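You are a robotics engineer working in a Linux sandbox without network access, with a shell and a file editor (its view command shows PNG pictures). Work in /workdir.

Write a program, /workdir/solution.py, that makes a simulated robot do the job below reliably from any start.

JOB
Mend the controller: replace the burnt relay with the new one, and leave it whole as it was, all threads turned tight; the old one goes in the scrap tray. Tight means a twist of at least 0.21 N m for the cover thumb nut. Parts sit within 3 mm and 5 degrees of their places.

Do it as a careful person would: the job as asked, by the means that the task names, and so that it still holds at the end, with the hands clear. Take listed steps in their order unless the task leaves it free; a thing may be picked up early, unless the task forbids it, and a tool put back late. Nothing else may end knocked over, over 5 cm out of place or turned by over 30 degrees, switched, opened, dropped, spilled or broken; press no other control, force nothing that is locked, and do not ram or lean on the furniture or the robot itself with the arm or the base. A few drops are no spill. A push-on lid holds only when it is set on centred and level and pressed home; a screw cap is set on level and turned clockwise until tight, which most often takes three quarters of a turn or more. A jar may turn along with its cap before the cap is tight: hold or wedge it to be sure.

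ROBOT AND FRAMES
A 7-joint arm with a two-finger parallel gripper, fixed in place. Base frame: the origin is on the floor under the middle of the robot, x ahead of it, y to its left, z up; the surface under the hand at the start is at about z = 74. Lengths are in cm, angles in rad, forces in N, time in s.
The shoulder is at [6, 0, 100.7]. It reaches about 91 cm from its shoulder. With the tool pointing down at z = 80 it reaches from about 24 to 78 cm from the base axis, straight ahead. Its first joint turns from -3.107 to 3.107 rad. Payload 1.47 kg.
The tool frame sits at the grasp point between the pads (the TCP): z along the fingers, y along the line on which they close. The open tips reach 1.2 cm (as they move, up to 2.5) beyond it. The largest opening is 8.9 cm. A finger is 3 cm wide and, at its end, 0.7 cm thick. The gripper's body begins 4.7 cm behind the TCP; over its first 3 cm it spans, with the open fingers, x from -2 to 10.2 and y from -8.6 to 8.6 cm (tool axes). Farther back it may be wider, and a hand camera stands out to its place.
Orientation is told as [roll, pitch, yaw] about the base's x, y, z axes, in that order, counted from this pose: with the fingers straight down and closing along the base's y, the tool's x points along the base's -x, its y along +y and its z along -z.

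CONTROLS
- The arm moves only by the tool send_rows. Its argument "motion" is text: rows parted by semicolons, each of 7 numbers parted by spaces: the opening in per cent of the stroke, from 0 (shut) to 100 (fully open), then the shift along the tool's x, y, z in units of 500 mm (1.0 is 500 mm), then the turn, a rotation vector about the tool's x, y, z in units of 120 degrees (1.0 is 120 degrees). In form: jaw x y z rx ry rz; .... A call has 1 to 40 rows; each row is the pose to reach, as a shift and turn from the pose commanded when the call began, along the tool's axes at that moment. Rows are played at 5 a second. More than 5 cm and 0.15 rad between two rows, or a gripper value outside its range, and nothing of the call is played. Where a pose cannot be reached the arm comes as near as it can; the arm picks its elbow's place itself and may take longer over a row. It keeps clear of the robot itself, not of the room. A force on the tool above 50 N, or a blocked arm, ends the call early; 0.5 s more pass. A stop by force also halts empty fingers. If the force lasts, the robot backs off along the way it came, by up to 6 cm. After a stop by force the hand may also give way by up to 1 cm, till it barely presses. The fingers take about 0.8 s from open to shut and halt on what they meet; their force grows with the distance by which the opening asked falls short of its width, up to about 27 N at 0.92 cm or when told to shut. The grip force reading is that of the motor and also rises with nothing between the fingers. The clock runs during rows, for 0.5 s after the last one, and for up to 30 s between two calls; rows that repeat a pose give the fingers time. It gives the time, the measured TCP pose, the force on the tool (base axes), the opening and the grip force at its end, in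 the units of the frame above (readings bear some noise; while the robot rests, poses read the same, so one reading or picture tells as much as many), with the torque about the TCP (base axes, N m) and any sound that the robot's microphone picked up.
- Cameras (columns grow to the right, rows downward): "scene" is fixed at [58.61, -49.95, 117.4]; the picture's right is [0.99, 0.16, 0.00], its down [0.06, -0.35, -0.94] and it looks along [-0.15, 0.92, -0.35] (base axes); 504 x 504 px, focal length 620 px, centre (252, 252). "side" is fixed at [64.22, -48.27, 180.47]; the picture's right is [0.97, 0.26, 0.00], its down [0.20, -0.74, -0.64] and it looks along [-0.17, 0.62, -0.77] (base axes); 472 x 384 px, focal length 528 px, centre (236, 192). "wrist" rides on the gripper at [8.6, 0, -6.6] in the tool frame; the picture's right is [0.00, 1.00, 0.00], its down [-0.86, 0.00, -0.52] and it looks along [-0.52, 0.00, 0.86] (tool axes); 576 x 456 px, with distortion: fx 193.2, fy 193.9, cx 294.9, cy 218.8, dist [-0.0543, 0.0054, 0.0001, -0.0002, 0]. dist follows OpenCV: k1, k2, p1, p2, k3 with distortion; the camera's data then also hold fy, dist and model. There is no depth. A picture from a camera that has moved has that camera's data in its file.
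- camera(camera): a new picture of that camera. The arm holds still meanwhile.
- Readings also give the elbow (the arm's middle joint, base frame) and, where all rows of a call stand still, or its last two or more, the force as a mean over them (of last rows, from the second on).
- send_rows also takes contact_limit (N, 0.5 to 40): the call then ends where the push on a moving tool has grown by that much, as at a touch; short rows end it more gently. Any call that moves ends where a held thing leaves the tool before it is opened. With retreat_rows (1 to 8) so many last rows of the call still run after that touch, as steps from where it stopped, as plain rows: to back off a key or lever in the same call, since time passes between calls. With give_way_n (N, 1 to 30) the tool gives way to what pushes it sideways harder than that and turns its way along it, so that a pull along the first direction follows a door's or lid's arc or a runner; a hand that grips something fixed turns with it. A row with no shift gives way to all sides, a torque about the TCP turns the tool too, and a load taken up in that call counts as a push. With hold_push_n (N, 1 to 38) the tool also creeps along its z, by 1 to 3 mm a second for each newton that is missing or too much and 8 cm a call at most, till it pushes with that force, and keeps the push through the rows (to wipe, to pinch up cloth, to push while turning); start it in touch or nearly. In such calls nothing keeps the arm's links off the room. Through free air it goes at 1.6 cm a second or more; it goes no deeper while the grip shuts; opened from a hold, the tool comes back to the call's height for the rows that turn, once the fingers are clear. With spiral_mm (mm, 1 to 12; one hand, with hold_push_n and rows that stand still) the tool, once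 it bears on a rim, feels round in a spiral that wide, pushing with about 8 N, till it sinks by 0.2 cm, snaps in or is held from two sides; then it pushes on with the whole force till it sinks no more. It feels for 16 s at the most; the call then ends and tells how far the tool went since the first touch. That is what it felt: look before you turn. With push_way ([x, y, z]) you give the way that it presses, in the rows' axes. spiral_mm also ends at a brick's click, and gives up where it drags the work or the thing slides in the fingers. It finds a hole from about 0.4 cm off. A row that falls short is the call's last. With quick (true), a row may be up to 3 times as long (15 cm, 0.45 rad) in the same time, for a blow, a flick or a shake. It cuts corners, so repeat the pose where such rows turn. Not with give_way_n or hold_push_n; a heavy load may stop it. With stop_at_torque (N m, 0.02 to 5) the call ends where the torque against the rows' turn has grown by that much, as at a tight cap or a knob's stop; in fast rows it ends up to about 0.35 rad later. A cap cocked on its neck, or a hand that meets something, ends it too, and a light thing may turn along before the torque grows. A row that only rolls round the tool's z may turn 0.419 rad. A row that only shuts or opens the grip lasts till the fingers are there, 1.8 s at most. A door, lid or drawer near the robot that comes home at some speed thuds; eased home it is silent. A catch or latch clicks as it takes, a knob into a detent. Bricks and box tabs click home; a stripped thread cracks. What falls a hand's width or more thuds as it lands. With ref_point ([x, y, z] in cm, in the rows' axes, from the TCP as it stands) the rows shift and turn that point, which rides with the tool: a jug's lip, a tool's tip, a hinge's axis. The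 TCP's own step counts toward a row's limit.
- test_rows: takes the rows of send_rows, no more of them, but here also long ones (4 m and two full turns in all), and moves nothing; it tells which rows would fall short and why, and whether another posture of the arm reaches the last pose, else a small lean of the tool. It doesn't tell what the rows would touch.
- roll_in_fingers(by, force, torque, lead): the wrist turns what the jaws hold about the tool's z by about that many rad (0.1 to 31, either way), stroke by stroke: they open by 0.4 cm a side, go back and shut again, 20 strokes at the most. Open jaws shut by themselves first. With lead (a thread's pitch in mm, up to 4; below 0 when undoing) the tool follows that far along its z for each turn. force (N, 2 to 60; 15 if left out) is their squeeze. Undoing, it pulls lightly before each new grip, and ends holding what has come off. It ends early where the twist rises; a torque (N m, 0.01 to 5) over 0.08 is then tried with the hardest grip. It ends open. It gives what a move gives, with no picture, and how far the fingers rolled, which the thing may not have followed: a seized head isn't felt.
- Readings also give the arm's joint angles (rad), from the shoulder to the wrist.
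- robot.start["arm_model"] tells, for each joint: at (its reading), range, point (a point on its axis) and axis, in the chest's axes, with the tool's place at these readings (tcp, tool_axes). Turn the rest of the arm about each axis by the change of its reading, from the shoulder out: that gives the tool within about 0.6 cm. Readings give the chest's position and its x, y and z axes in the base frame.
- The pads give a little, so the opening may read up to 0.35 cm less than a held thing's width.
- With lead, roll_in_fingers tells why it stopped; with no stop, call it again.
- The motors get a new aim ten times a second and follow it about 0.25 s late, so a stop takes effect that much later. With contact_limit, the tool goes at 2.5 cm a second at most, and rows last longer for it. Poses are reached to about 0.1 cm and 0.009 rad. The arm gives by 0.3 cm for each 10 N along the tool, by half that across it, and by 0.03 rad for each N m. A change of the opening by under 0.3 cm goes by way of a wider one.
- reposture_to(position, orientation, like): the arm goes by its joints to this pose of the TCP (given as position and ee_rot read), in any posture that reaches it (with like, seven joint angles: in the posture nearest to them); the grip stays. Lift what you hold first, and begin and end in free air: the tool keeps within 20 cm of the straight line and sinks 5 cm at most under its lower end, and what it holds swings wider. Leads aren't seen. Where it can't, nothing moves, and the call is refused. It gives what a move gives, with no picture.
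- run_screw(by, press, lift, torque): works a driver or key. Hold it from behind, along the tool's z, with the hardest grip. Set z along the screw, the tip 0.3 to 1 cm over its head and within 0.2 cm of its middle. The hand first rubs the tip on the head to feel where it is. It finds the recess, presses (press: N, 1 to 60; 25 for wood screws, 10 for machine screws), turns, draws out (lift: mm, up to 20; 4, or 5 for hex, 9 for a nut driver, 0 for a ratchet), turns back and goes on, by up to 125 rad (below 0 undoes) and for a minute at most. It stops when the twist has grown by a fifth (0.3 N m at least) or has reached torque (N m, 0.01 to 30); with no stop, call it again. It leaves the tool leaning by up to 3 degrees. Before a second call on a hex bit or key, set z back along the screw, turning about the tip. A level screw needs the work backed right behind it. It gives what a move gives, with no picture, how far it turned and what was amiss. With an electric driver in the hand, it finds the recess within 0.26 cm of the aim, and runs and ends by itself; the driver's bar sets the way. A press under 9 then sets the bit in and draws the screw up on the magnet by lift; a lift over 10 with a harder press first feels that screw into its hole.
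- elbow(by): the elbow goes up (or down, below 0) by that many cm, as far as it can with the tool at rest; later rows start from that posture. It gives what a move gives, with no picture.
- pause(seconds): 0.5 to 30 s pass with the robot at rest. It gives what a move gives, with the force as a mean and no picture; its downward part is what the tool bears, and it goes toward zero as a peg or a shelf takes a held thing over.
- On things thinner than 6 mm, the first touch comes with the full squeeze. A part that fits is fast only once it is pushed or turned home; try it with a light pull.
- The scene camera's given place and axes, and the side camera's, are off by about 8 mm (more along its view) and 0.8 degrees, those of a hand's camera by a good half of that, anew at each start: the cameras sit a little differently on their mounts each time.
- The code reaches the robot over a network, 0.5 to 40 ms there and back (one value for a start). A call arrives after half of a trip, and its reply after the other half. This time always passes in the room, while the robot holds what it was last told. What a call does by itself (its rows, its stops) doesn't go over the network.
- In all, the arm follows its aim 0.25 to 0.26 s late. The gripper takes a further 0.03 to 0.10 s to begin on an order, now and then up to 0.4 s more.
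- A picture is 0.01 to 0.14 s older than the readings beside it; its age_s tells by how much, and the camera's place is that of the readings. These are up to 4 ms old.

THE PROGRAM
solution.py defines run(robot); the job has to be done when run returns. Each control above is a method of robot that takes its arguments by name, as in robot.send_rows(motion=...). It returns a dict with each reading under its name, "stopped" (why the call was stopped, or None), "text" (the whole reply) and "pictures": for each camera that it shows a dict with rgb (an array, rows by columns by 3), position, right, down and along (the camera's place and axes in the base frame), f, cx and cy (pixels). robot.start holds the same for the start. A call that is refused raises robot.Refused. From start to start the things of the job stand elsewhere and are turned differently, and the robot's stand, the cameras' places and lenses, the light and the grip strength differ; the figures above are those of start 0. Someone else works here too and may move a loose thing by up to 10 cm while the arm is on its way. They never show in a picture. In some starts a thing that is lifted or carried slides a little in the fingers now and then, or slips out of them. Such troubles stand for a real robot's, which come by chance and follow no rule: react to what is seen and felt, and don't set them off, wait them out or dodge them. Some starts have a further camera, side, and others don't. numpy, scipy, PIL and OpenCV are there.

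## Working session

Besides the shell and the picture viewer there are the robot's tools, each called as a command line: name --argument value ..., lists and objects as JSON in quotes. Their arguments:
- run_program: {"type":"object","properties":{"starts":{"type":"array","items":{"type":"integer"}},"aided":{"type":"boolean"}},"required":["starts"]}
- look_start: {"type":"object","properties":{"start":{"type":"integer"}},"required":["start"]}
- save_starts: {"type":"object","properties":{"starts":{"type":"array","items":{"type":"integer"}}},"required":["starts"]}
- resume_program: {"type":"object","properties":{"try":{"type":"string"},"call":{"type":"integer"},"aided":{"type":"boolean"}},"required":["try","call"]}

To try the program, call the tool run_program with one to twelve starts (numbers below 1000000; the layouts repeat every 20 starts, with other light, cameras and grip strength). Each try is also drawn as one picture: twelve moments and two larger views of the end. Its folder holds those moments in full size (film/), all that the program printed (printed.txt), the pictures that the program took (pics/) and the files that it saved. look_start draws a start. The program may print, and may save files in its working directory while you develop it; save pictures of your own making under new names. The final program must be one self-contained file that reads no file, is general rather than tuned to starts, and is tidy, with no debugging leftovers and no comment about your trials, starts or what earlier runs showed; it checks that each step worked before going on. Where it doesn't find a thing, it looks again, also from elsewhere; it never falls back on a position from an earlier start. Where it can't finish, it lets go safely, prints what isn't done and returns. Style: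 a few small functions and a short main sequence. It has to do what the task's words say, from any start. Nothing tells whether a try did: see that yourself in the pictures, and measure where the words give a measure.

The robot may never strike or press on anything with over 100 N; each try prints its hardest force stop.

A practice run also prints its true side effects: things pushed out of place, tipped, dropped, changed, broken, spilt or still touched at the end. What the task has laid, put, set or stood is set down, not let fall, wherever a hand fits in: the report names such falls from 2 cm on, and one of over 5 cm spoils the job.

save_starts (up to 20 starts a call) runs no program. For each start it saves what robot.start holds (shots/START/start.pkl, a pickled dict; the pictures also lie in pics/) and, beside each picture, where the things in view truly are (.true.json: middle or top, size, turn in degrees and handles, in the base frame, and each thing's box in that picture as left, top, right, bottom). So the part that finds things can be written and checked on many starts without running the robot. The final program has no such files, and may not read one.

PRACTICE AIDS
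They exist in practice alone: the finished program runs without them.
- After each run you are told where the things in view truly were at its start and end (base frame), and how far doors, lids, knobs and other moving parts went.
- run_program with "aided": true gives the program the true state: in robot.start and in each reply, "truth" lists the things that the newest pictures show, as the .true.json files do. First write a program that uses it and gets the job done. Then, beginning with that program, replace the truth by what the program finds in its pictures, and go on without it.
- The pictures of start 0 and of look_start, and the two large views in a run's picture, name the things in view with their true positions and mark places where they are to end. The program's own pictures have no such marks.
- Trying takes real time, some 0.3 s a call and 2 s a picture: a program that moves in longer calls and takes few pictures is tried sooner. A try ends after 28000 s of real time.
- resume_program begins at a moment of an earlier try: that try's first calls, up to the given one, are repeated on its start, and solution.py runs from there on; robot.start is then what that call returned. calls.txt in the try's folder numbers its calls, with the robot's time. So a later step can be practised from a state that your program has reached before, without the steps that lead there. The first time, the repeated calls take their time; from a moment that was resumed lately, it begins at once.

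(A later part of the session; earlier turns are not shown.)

View /workdir/runs/044_start140/film.png

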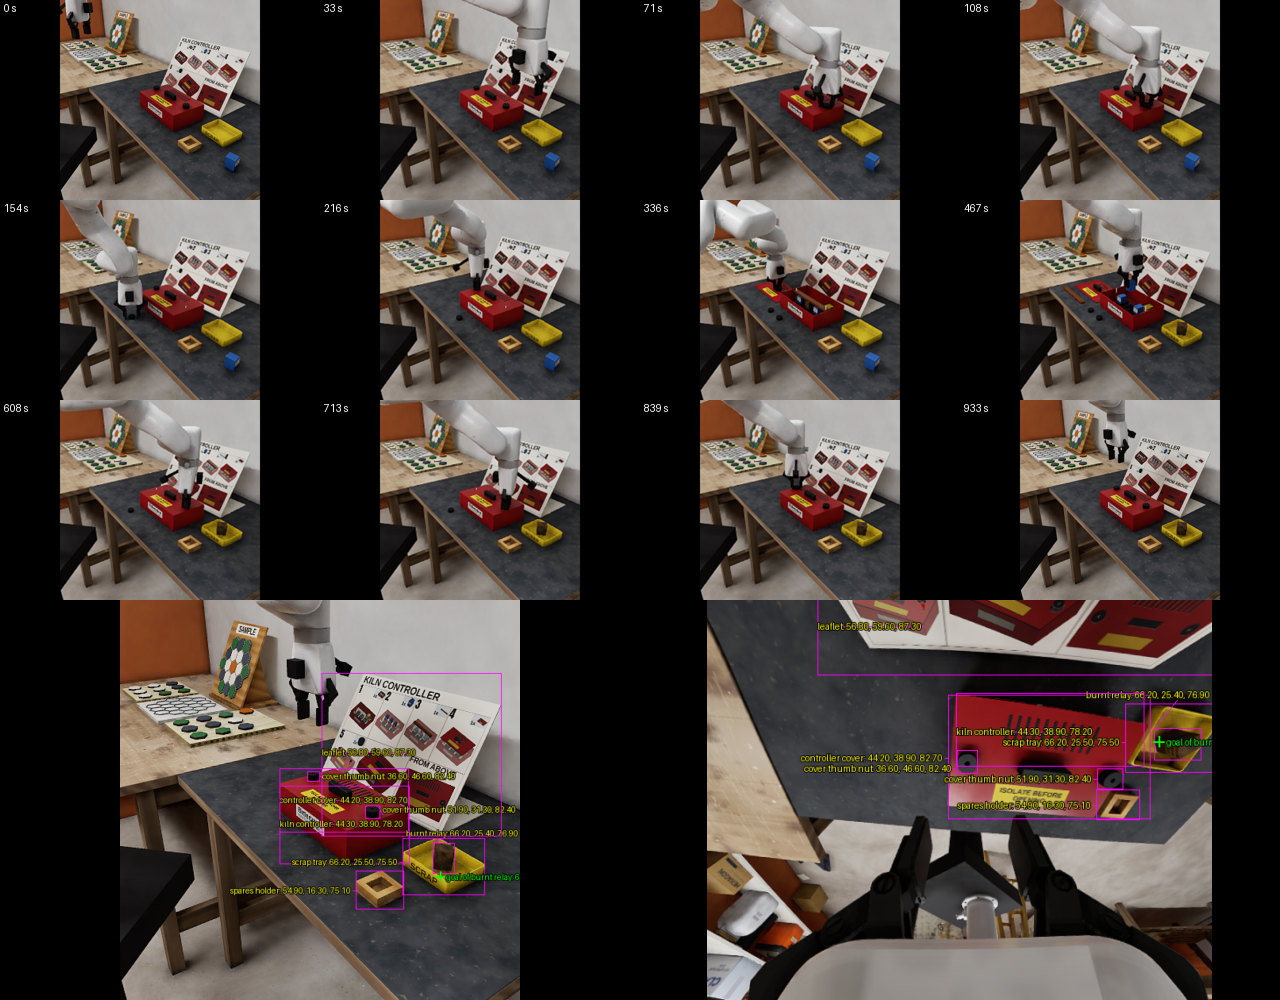

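run_program --starts '[147,148,150,151,152,153,154,155]'

```text
start 147: the program ran to its end; ended at 985 s after 606 calls; force stops 0; side effects: none; picture: runs/045_start147/film.png
truly, at the start (base frame, cm): controller cover middle [40.7, 35.4, 82.7], turned -45.0 degrees; relay middle [36.2, 20.2, 76.5], turned 132.0 degrees; cover thumb nut middle [33.1, 43.0, 82.4], turned -45.0 degrees; cover thumb nut middle [48.4, 27.7, 82.4], turned -45.0 degrees; scrap tray top [62.6, 21.9, 74.4], turned -45.0 degrees; spares holder middle [51.3, 12.7, 75.1], turned -45.0 degrees; scrap tray middle [62.6, 21.9, 75.5], turned -45.0 degrees; kiln controller middle [40.7, 35.4, 78.2], turned -45.0 degrees
truly, at the end (base frame, cm): controller cover middle [40.7, 35.2, 82.7], turned -46.0 degrees; relay middle [40.7, 35.3, 77.8], turned 134.0 degrees; cover thumb nut middle [33.2, 43.0, 82.4], turned 13.0 degrees; cover thumb nut middle [48.3, 27.5, 82.4], turned -74.0 degrees; burnt relay middle [62.5, 21.8, 76.9], turned -90.0 degrees; scrap tray top [62.7, 21.9, 74.4], turned -45.0 degrees; kiln controller middle [40.8, 35.2, 78.2], turned -46.0 degrees; leaflet middle [48.3, 61.3, 87.3], turned -40.0 degrees; spares holder middle [51.3, 12.7, 75.1], turned -45.0 degrees; scrap tray middle [62.7, 21.9, 75.5], turned -45.0 degrees
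Trouble: the left thumb nut has slid in the fingers
The controller is mended.

start 148: the program ran to its end; ended at 1115 s after 652 calls; force stops 0; side effects: none; picture: runs/045_start148/film.png
truly, at the start (base frame, cm): controller cover middle [47.8, 28.3, 82.7], turned -45.0 degrees; relay middle [41.0, 14.0, 76.5], turned -137.0 degrees; cover thumb nut middle [40.2, 35.9, 82.4], turned -45.0 degrees; cover thumb nut middle [55.4, 20.6, 82.4], turned -45.0 degrees; scrap tray top [69.7, 14.8, 74.4], turned -45.0 degrees; spares holder middle [58.4, 5.7, 75.1], turned -45.0 degrees; scrap tray middle [69.7, 14.8, 75.5], turned -45.0 degrees
truly, at the end (base frame, cm): controller cover middle [47.8, 28.2, 82.7], turned -45.0 degrees; relay middle [47.8, 28.3, 77.8], turned 135.0 degrees; cover thumb nut middle [40.2, 36.0, 82.4], turned -7.0 degrees; cover thumb nut middle [55.4, 20.6, 82.4], turned -68.0 degrees; burnt relay middle [69.7, 15.1, 75.8], turned 156.0 degrees; scrap tray top [69.7, 14.8, 74.4], turned -45.0 degrees; kiln controller middle [47.8, 28.3, 78.2], turned -45.0 degrees; leaflet middle [62.3, 51.2, 87.3], turned -47.0 degrees; spares holder middle [58.4, 5.7, 75.1], turned -45.0 degrees; scrap tray middle [69.7, 14.8, 75.5], turned -45.0 degrees
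Trouble: it slipped out of the fingers
Trouble: the fingers have no room round the burnt relay
Trouble: the cover has moved
The controller is mended.

start 150: the program ran to its end; ended at 878 s after 515 calls; force stops 0; side effects: none; picture: runs/045_start150/film.png
truly, at the start (base frame, cm): controller cover middle [37.2, 38.9, 82.7], turned -45.0 degrees; relay middle [62.6, 13.5, 76.5], turned -92.0 degrees; cover thumb nut middle [29.6, 46.5, 82.4], turned -45.0 degrees; cover thumb nut middle [44.8, 31.3, 82.4], turned -45.0 degrees; scrap tray top [59.1, 25.5, 74.4], turned -45.0 degrees; kiln controller middle [37.2, 38.9, 78.2], turned -45.0 degrees
truly, at the end (base frame, cm): controller cover middle [37.1, 38.9, 82.7], turned -45.0 degrees; relay middle [37.1, 38.9, 77.8], turned -45.0 degrees; cover thumb nut middle [29.6, 46.5, 82.4], turned -12.0 degrees; cover thumb nut middle [44.8, 31.2, 82.4], turned -8.0 degrees; burnt relay middle [59.2, 25.4, 76.9], turned 0.0 degrees; scrap tray top [59.1, 25.5, 74.4], turned -45.0 degrees; kiln controller middle [37.2, 38.9, 78.2], turned -45.0 degrees; leaflet middle [52.2, 59.1, 87.3], turned -50.0 degrees; spares holder middle [47.8, 16.3, 75.1], turned -45.0 degrees; scrap tray middle [59.1, 25.5, 75.5], turned -45.0 degrees
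The controller is mended.

start 151: the program ran to its end; ended at 902 s after 534 calls; force stops 0; side effects: none; picture: runs/045_start151/film.png
truly, at the start (base frame, cm): controller cover middle [43.8, 1.2, 82.7], turned -90.0 degrees; relay middle [30.1, -30.6, 76.5], turned 180.0 degrees; cover thumb nut middle [43.8, 12.0, 82.4], turned -90.0 degrees; cover thumb nut middle [43.8, -9.6, 82.4], turned -90.0 degrees; scrap tray top [46.7, -21.9, 74.4], turned -110.0 degrees; leaflet middle [68.6, 8.9, 87.3], turned -98.0 degrees; kiln controller middle [43.8, 1.2, 78.2], turned -90.0 degrees
truly, at the end (base frame, cm): controller cover middle [43.5, 1.2, 82.7], turned -90.0 degrees; relay middle [43.6, 1.2, 77.8], turned 90.0 degrees; cover thumb nut middle [43.6, 12.1, 82.4], turned 26.0 degrees; cover thumb nut middle [43.6, -9.5, 82.4], turned 13.0 degrees; burnt relay middle [46.7, -21.9, 76.9], turned 160.0 degrees; scrap tray top [46.7, -21.9, 74.4], turned -110.0 degrees; kiln controller middle [43.6, 1.3, 78.2], turned -90.0 degrees; leaflet middle [68.6, 8.9, 87.3], turned -98.0 degrees; scrap tray middle [46.7, -21.9, 75.5], turned -110.0 degrees; spares holder middle [35.3, -22.3, 75.1], turned -90.0 degrees
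The controller is mended.

start 152: the program ran to its end; ended at 1019 s after 636 calls; force stops 0; side effects: none; picture: runs/045_start152/film.png
truly, at the start (base frame, cm): controller cover middle [44.3, 31.8, 82.7], turned -45.0 degrees; relay middle [42.2, 14.3, 76.5], turned -142.0 degrees; cover thumb nut middle [36.6, 39.5, 82.4], turned -45.0 degrees; cover thumb nut middle [51.9, 24.2, 82.4], turned -45.0 degrees; scrap tray top [66.2, 18.4, 74.4], turned -45.0 degrees; spares holder middle [54.9, 9.2, 75.1], turned -45.0 degrees
truly, at the end (base frame, cm): controller cover middle [44.2, 31.9, 82.7], turned -45.0 degrees; relay middle [44.2, 31.8, 77.8], turned 135.0 degrees; cover thumb nut middle [36.6, 39.5, 82.4], turned -36.0 degrees; cover thumb nut middle [51.8, 24.1, 82.4], turned 109.0 degrees; burnt relay middle [66.2, 18.4, 76.9], turned -90.0 degrees; scrap tray top [66.2, 18.4, 74.4], turned -45.0 degrees; kiln controller middle [44.2, 31.8, 78.2], turned -45.0 degrees; leaflet middle [65.4, 43.7, 87.3], turned -48.0 degrees; spares holder middle [54.9, 9.2, 75.1], turned -45.0 degrees; scrap tray middle [66.2, 18.4, 75.5], turned -45.0 degrees
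Trouble: it slipped out of the fingers
Trouble: the new relay has moved
Trouble: it slipped out of the fingers
The controller is mended.

start 153: the program ran to its end; ended at 908 s after 539 calls; force stops 0; side effects: none; picture: runs/045_start153/film.png
truly, at the start (base frame, cm): controller cover middle [44.3, 31.8, 82.7], turned -45.0 degrees; relay middle [42.7, 13.0, 76.5], turned -113.0 degrees; cover thumb nut middle [36.6, 39.5, 82.4], turned -45.0 degrees; cover thumb nut middle [51.9, 24.2, 82.4], turned -45.0 degrees; scrap tray top [62.6, 18.7, 74.4], turned -107.0 degrees; kiln controller middle [44.3, 31.8, 78.2], turned -45.0 degrees; spares holder middle [54.9, 9.2, 75.1], turned -45.0 degrees; scrap tray middle [62.6, 18.7, 75.5], turned -107.0 degrees
truly, at the end (base frame, cm): controller cover middle [44.1, 31.9, 82.7], turned -45.0 degrees; relay middle [44.2, 31.8, 77.8], turned -45.0 degrees; cover thumb nut middle [36.6, 39.5, 82.4], turned -118.0 degrees; cover thumb nut middle [51.9, 24.2, 82.4], turned -53.0 degrees; burnt relay middle [62.6, 18.7, 76.9], turned -17.0 degrees; scrap tray top [62.6, 18.7, 74.4], turned -107.0 degrees; kiln controller middle [44.2, 31.8, 78.2], turned -45.0 degrees; leaflet middle [57.9, 55.6, 87.3], turned -54.0 degrees; scrap tray middle [62.6, 18.7, 75.5], turned -107.0 degrees; spares holder middle [54.9, 9.2, 75.1], turned -45.0 degrees
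The controller is mended.

start 154: the program ran to its end; ended at 930 s after 534 calls; force stops 0; side effects: none; picture: runs/045_start154/film.png
truly, at the start (base frame, cm): controller cover middle [37.2, 31.8, 82.7], turned -45.0 degrees; relay middle [40.0, 6.8, 76.5], turned -179.0 degrees; cover thumb nut middle [29.6, 39.5, 82.4], turned -45.0 degrees; cover thumb nut middle [44.8, 24.2, 82.4], turned -45.0 degrees; scrap tray top [59.1, 18.4, 74.4], turned -45.0 degrees; kiln controller middle [37.2, 31.8, 78.2], turned -45.0 degrees; leaflet middle [49.3, 53.7, 87.3], turned -57.0 degrees; scrap tray middle [59.1, 18.4, 75.5], turned -45.0 degrees; spares holder middle [47.8, 9.2, 75.1], turned -45.0 degrees
truly, at the end (base frame, cm): controller cover middle [37.0, 31.9, 82.7], turned -46.0 degrees; relay middle [37.1, 31.9, 77.8], turned 135.0 degrees; cover thumb nut middle [29.5, 39.5, 82.4], turned 43.0 degrees; cover thumb nut middle [44.7, 24.1, 82.4], turned -152.0 degrees; burnt relay middle [59.1, 18.4, 76.9], turned -90.0 degrees; scrap tray top [59.1, 18.4, 74.4], turned -45.0 degrees; kiln controller middle [37.1, 31.8, 78.2], turned -45.0 degrees; leaflet middle [49.3, 53.7, 87.3], turned -57.0 degrees; spares holder middle [47.8, 9.2, 75.1], turned -45.0 degrees; scrap tray middle [59.1, 18.4, 75.5], turned -45.0 degrees
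The controller is mended.

start 155: the program ran to its end; ended at 896 s after 517 calls; force stops 0; side effects: none; picture: runs/045_start155/film.png
truly, at the start (base frame, cm): controller cover middle [33.7, 42.4, 82.7], turned -45.0 degrees; relay middle [53.4, 13.6, 76.5], turned -44.0 degrees; cover thumb nut middle [26.0, 50.1, 82.4], turned -45.0 degrees; cover thumb nut middle [41.3, 34.8, 82.4], turned -45.0 degrees; scrap tray top [55.6, 29.0, 74.4], turned -45.0 degrees; kiln controller middle [33.7, 42.4, 78.2], turned -45.0 degrees
truly, at the end (base frame, cm): controller cover middle [33.7, 42.5, 82.7], turned -45.0 degrees; relay middle [33.6, 42.5, 77.8], turned -45.0 degrees; cover thumb nut middle [26.0, 50.1, 82.4], turned -10.0 degrees; cover thumb nut middle [41.3, 34.8, 82.4], turned 18.0 degrees; burnt relay middle [55.7, 28.9, 76.9], turned 0.0 degrees; scrap tray top [55.6, 29.0, 74.4], turned -45.0 degrees; kiln controller middle [33.7, 42.4, 78.2], turned -45.0 degrees; leaflet middle [54.3, 61.3, 87.3], turned -41.0 degrees; spares holder middle [44.3, 19.8, 75.1], turned -45.0 degrees; scrap tray middle [55.6, 29.0, 75.5], turned -45.0 degrees
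The controller is mended.
```

View /workdir/runs/045_start148/film.png

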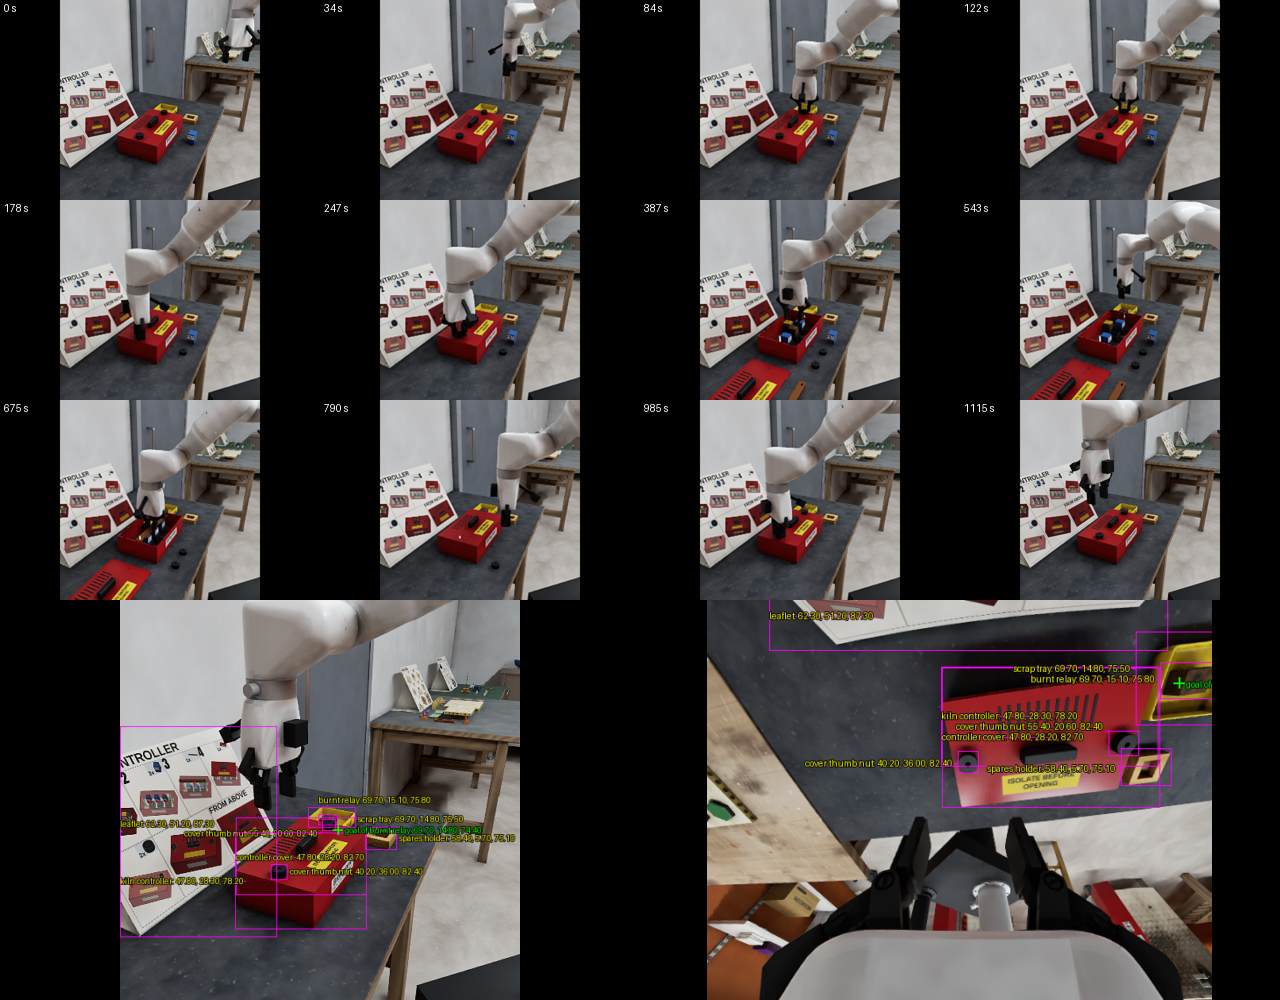

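View /workdir/runs/045_start152/film.png

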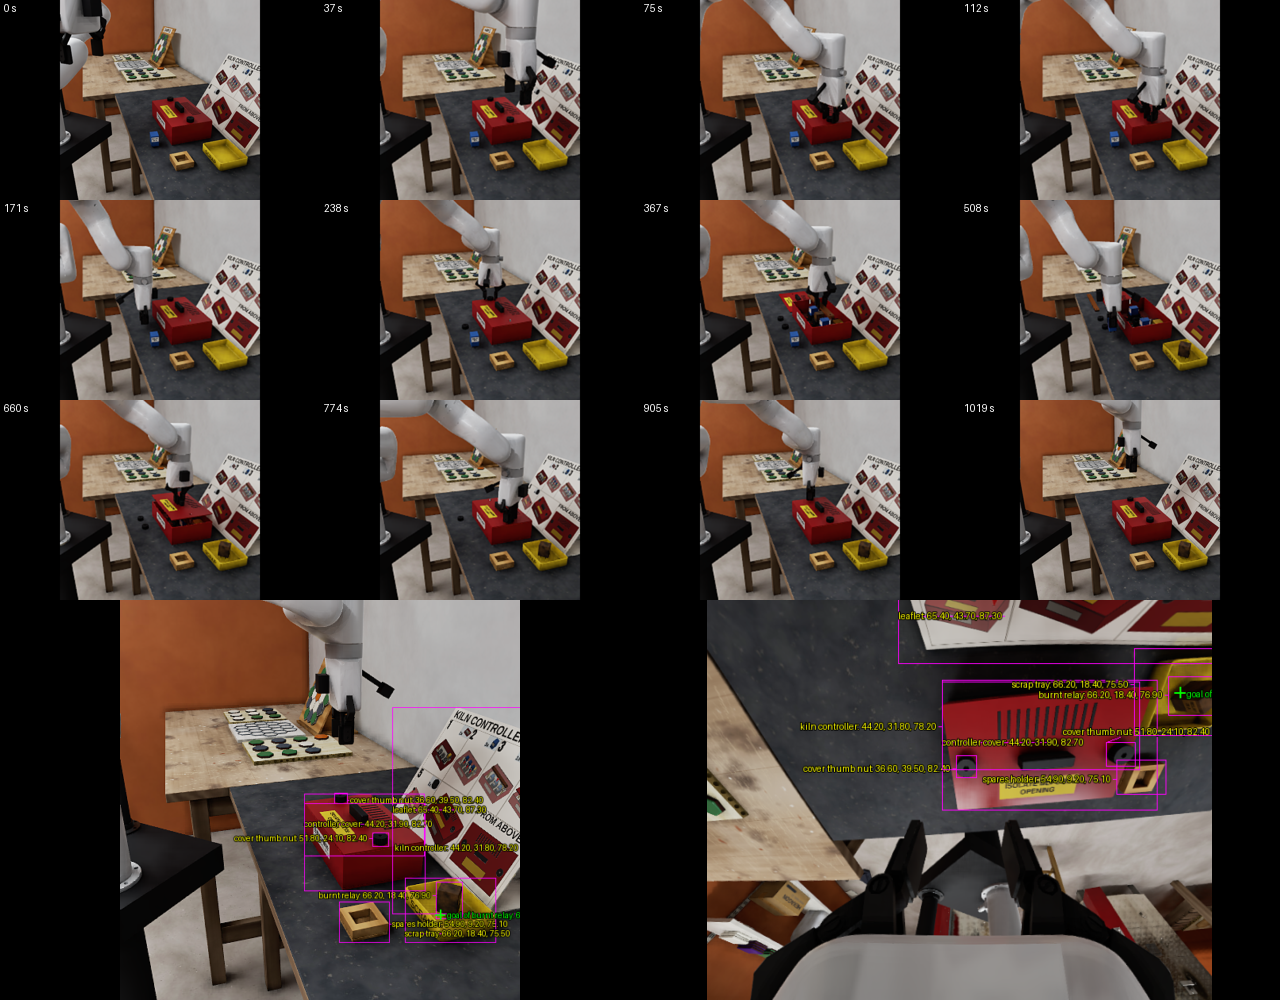

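```bash
cd /workdir; for d in runs/044_* runs/045_*; do echo "$d: $(cmp -s $d/solution.py solution.py && echo same) $(tr '\n' '|' < $d/printed.txt)"; done; grep -n roll_in runs/045_start148/calls.txt | cut -c1-300
```

```text
runs/044_start136: same The controller is mended.|
runs/044_start137: same The controller is mended.|
runs/044_start138: same Trouble: the keeper bar has moved|The controller is mended.|
runs/044_start139: same The controller is mended.|
runs/044_start140: same Trouble: it slipped out of the fingers|The controller is mended.|
runs/044_start141: same Trouble: the cover has moved|The controller is mended.|
runs/044_start142: same The controller is mended.|
runs/044_start143: same Trouble: it slipped out of the fingers|The controller is mended.|
runs/044_start144: same Trouble: the new relay has moved|The controller is mended.|
runs/044_start145: same The controller is mended.|
runs/044_start146: same The controller is mended.|
runs/044_start149: same The controller is mended.|
runs/045_start147: same Trouble: the left thumb nut has slid in the fingers|The controller is mended.|
runs/045_start148: same Trouble: it slipped out of the fingers|Trouble: the fingers have no room round the burnt relay|Trouble: the cover has moved|The controller is mended.|
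runs/045_start150: same The controller is mended.|
runs/045_start151: same The controller is mended.|
runs/045_start152: same Trouble: it slipped out of the fingers|Trouble: the new relay has moved|Trouble: it slipped out of the fingers|The controller is mended.|
runs/045_start153: same The controller is mended.|
runs/045_start154: same The controller is mended.|
runs/045_start155: same The controller is mended.|
535:535 887.1 s roll_in_fingers
555:555 930.4 s roll_in_fingers
624:624 1062.6 s roll_in_fingers
647:647 1109.1 s roll_in_fingers
```

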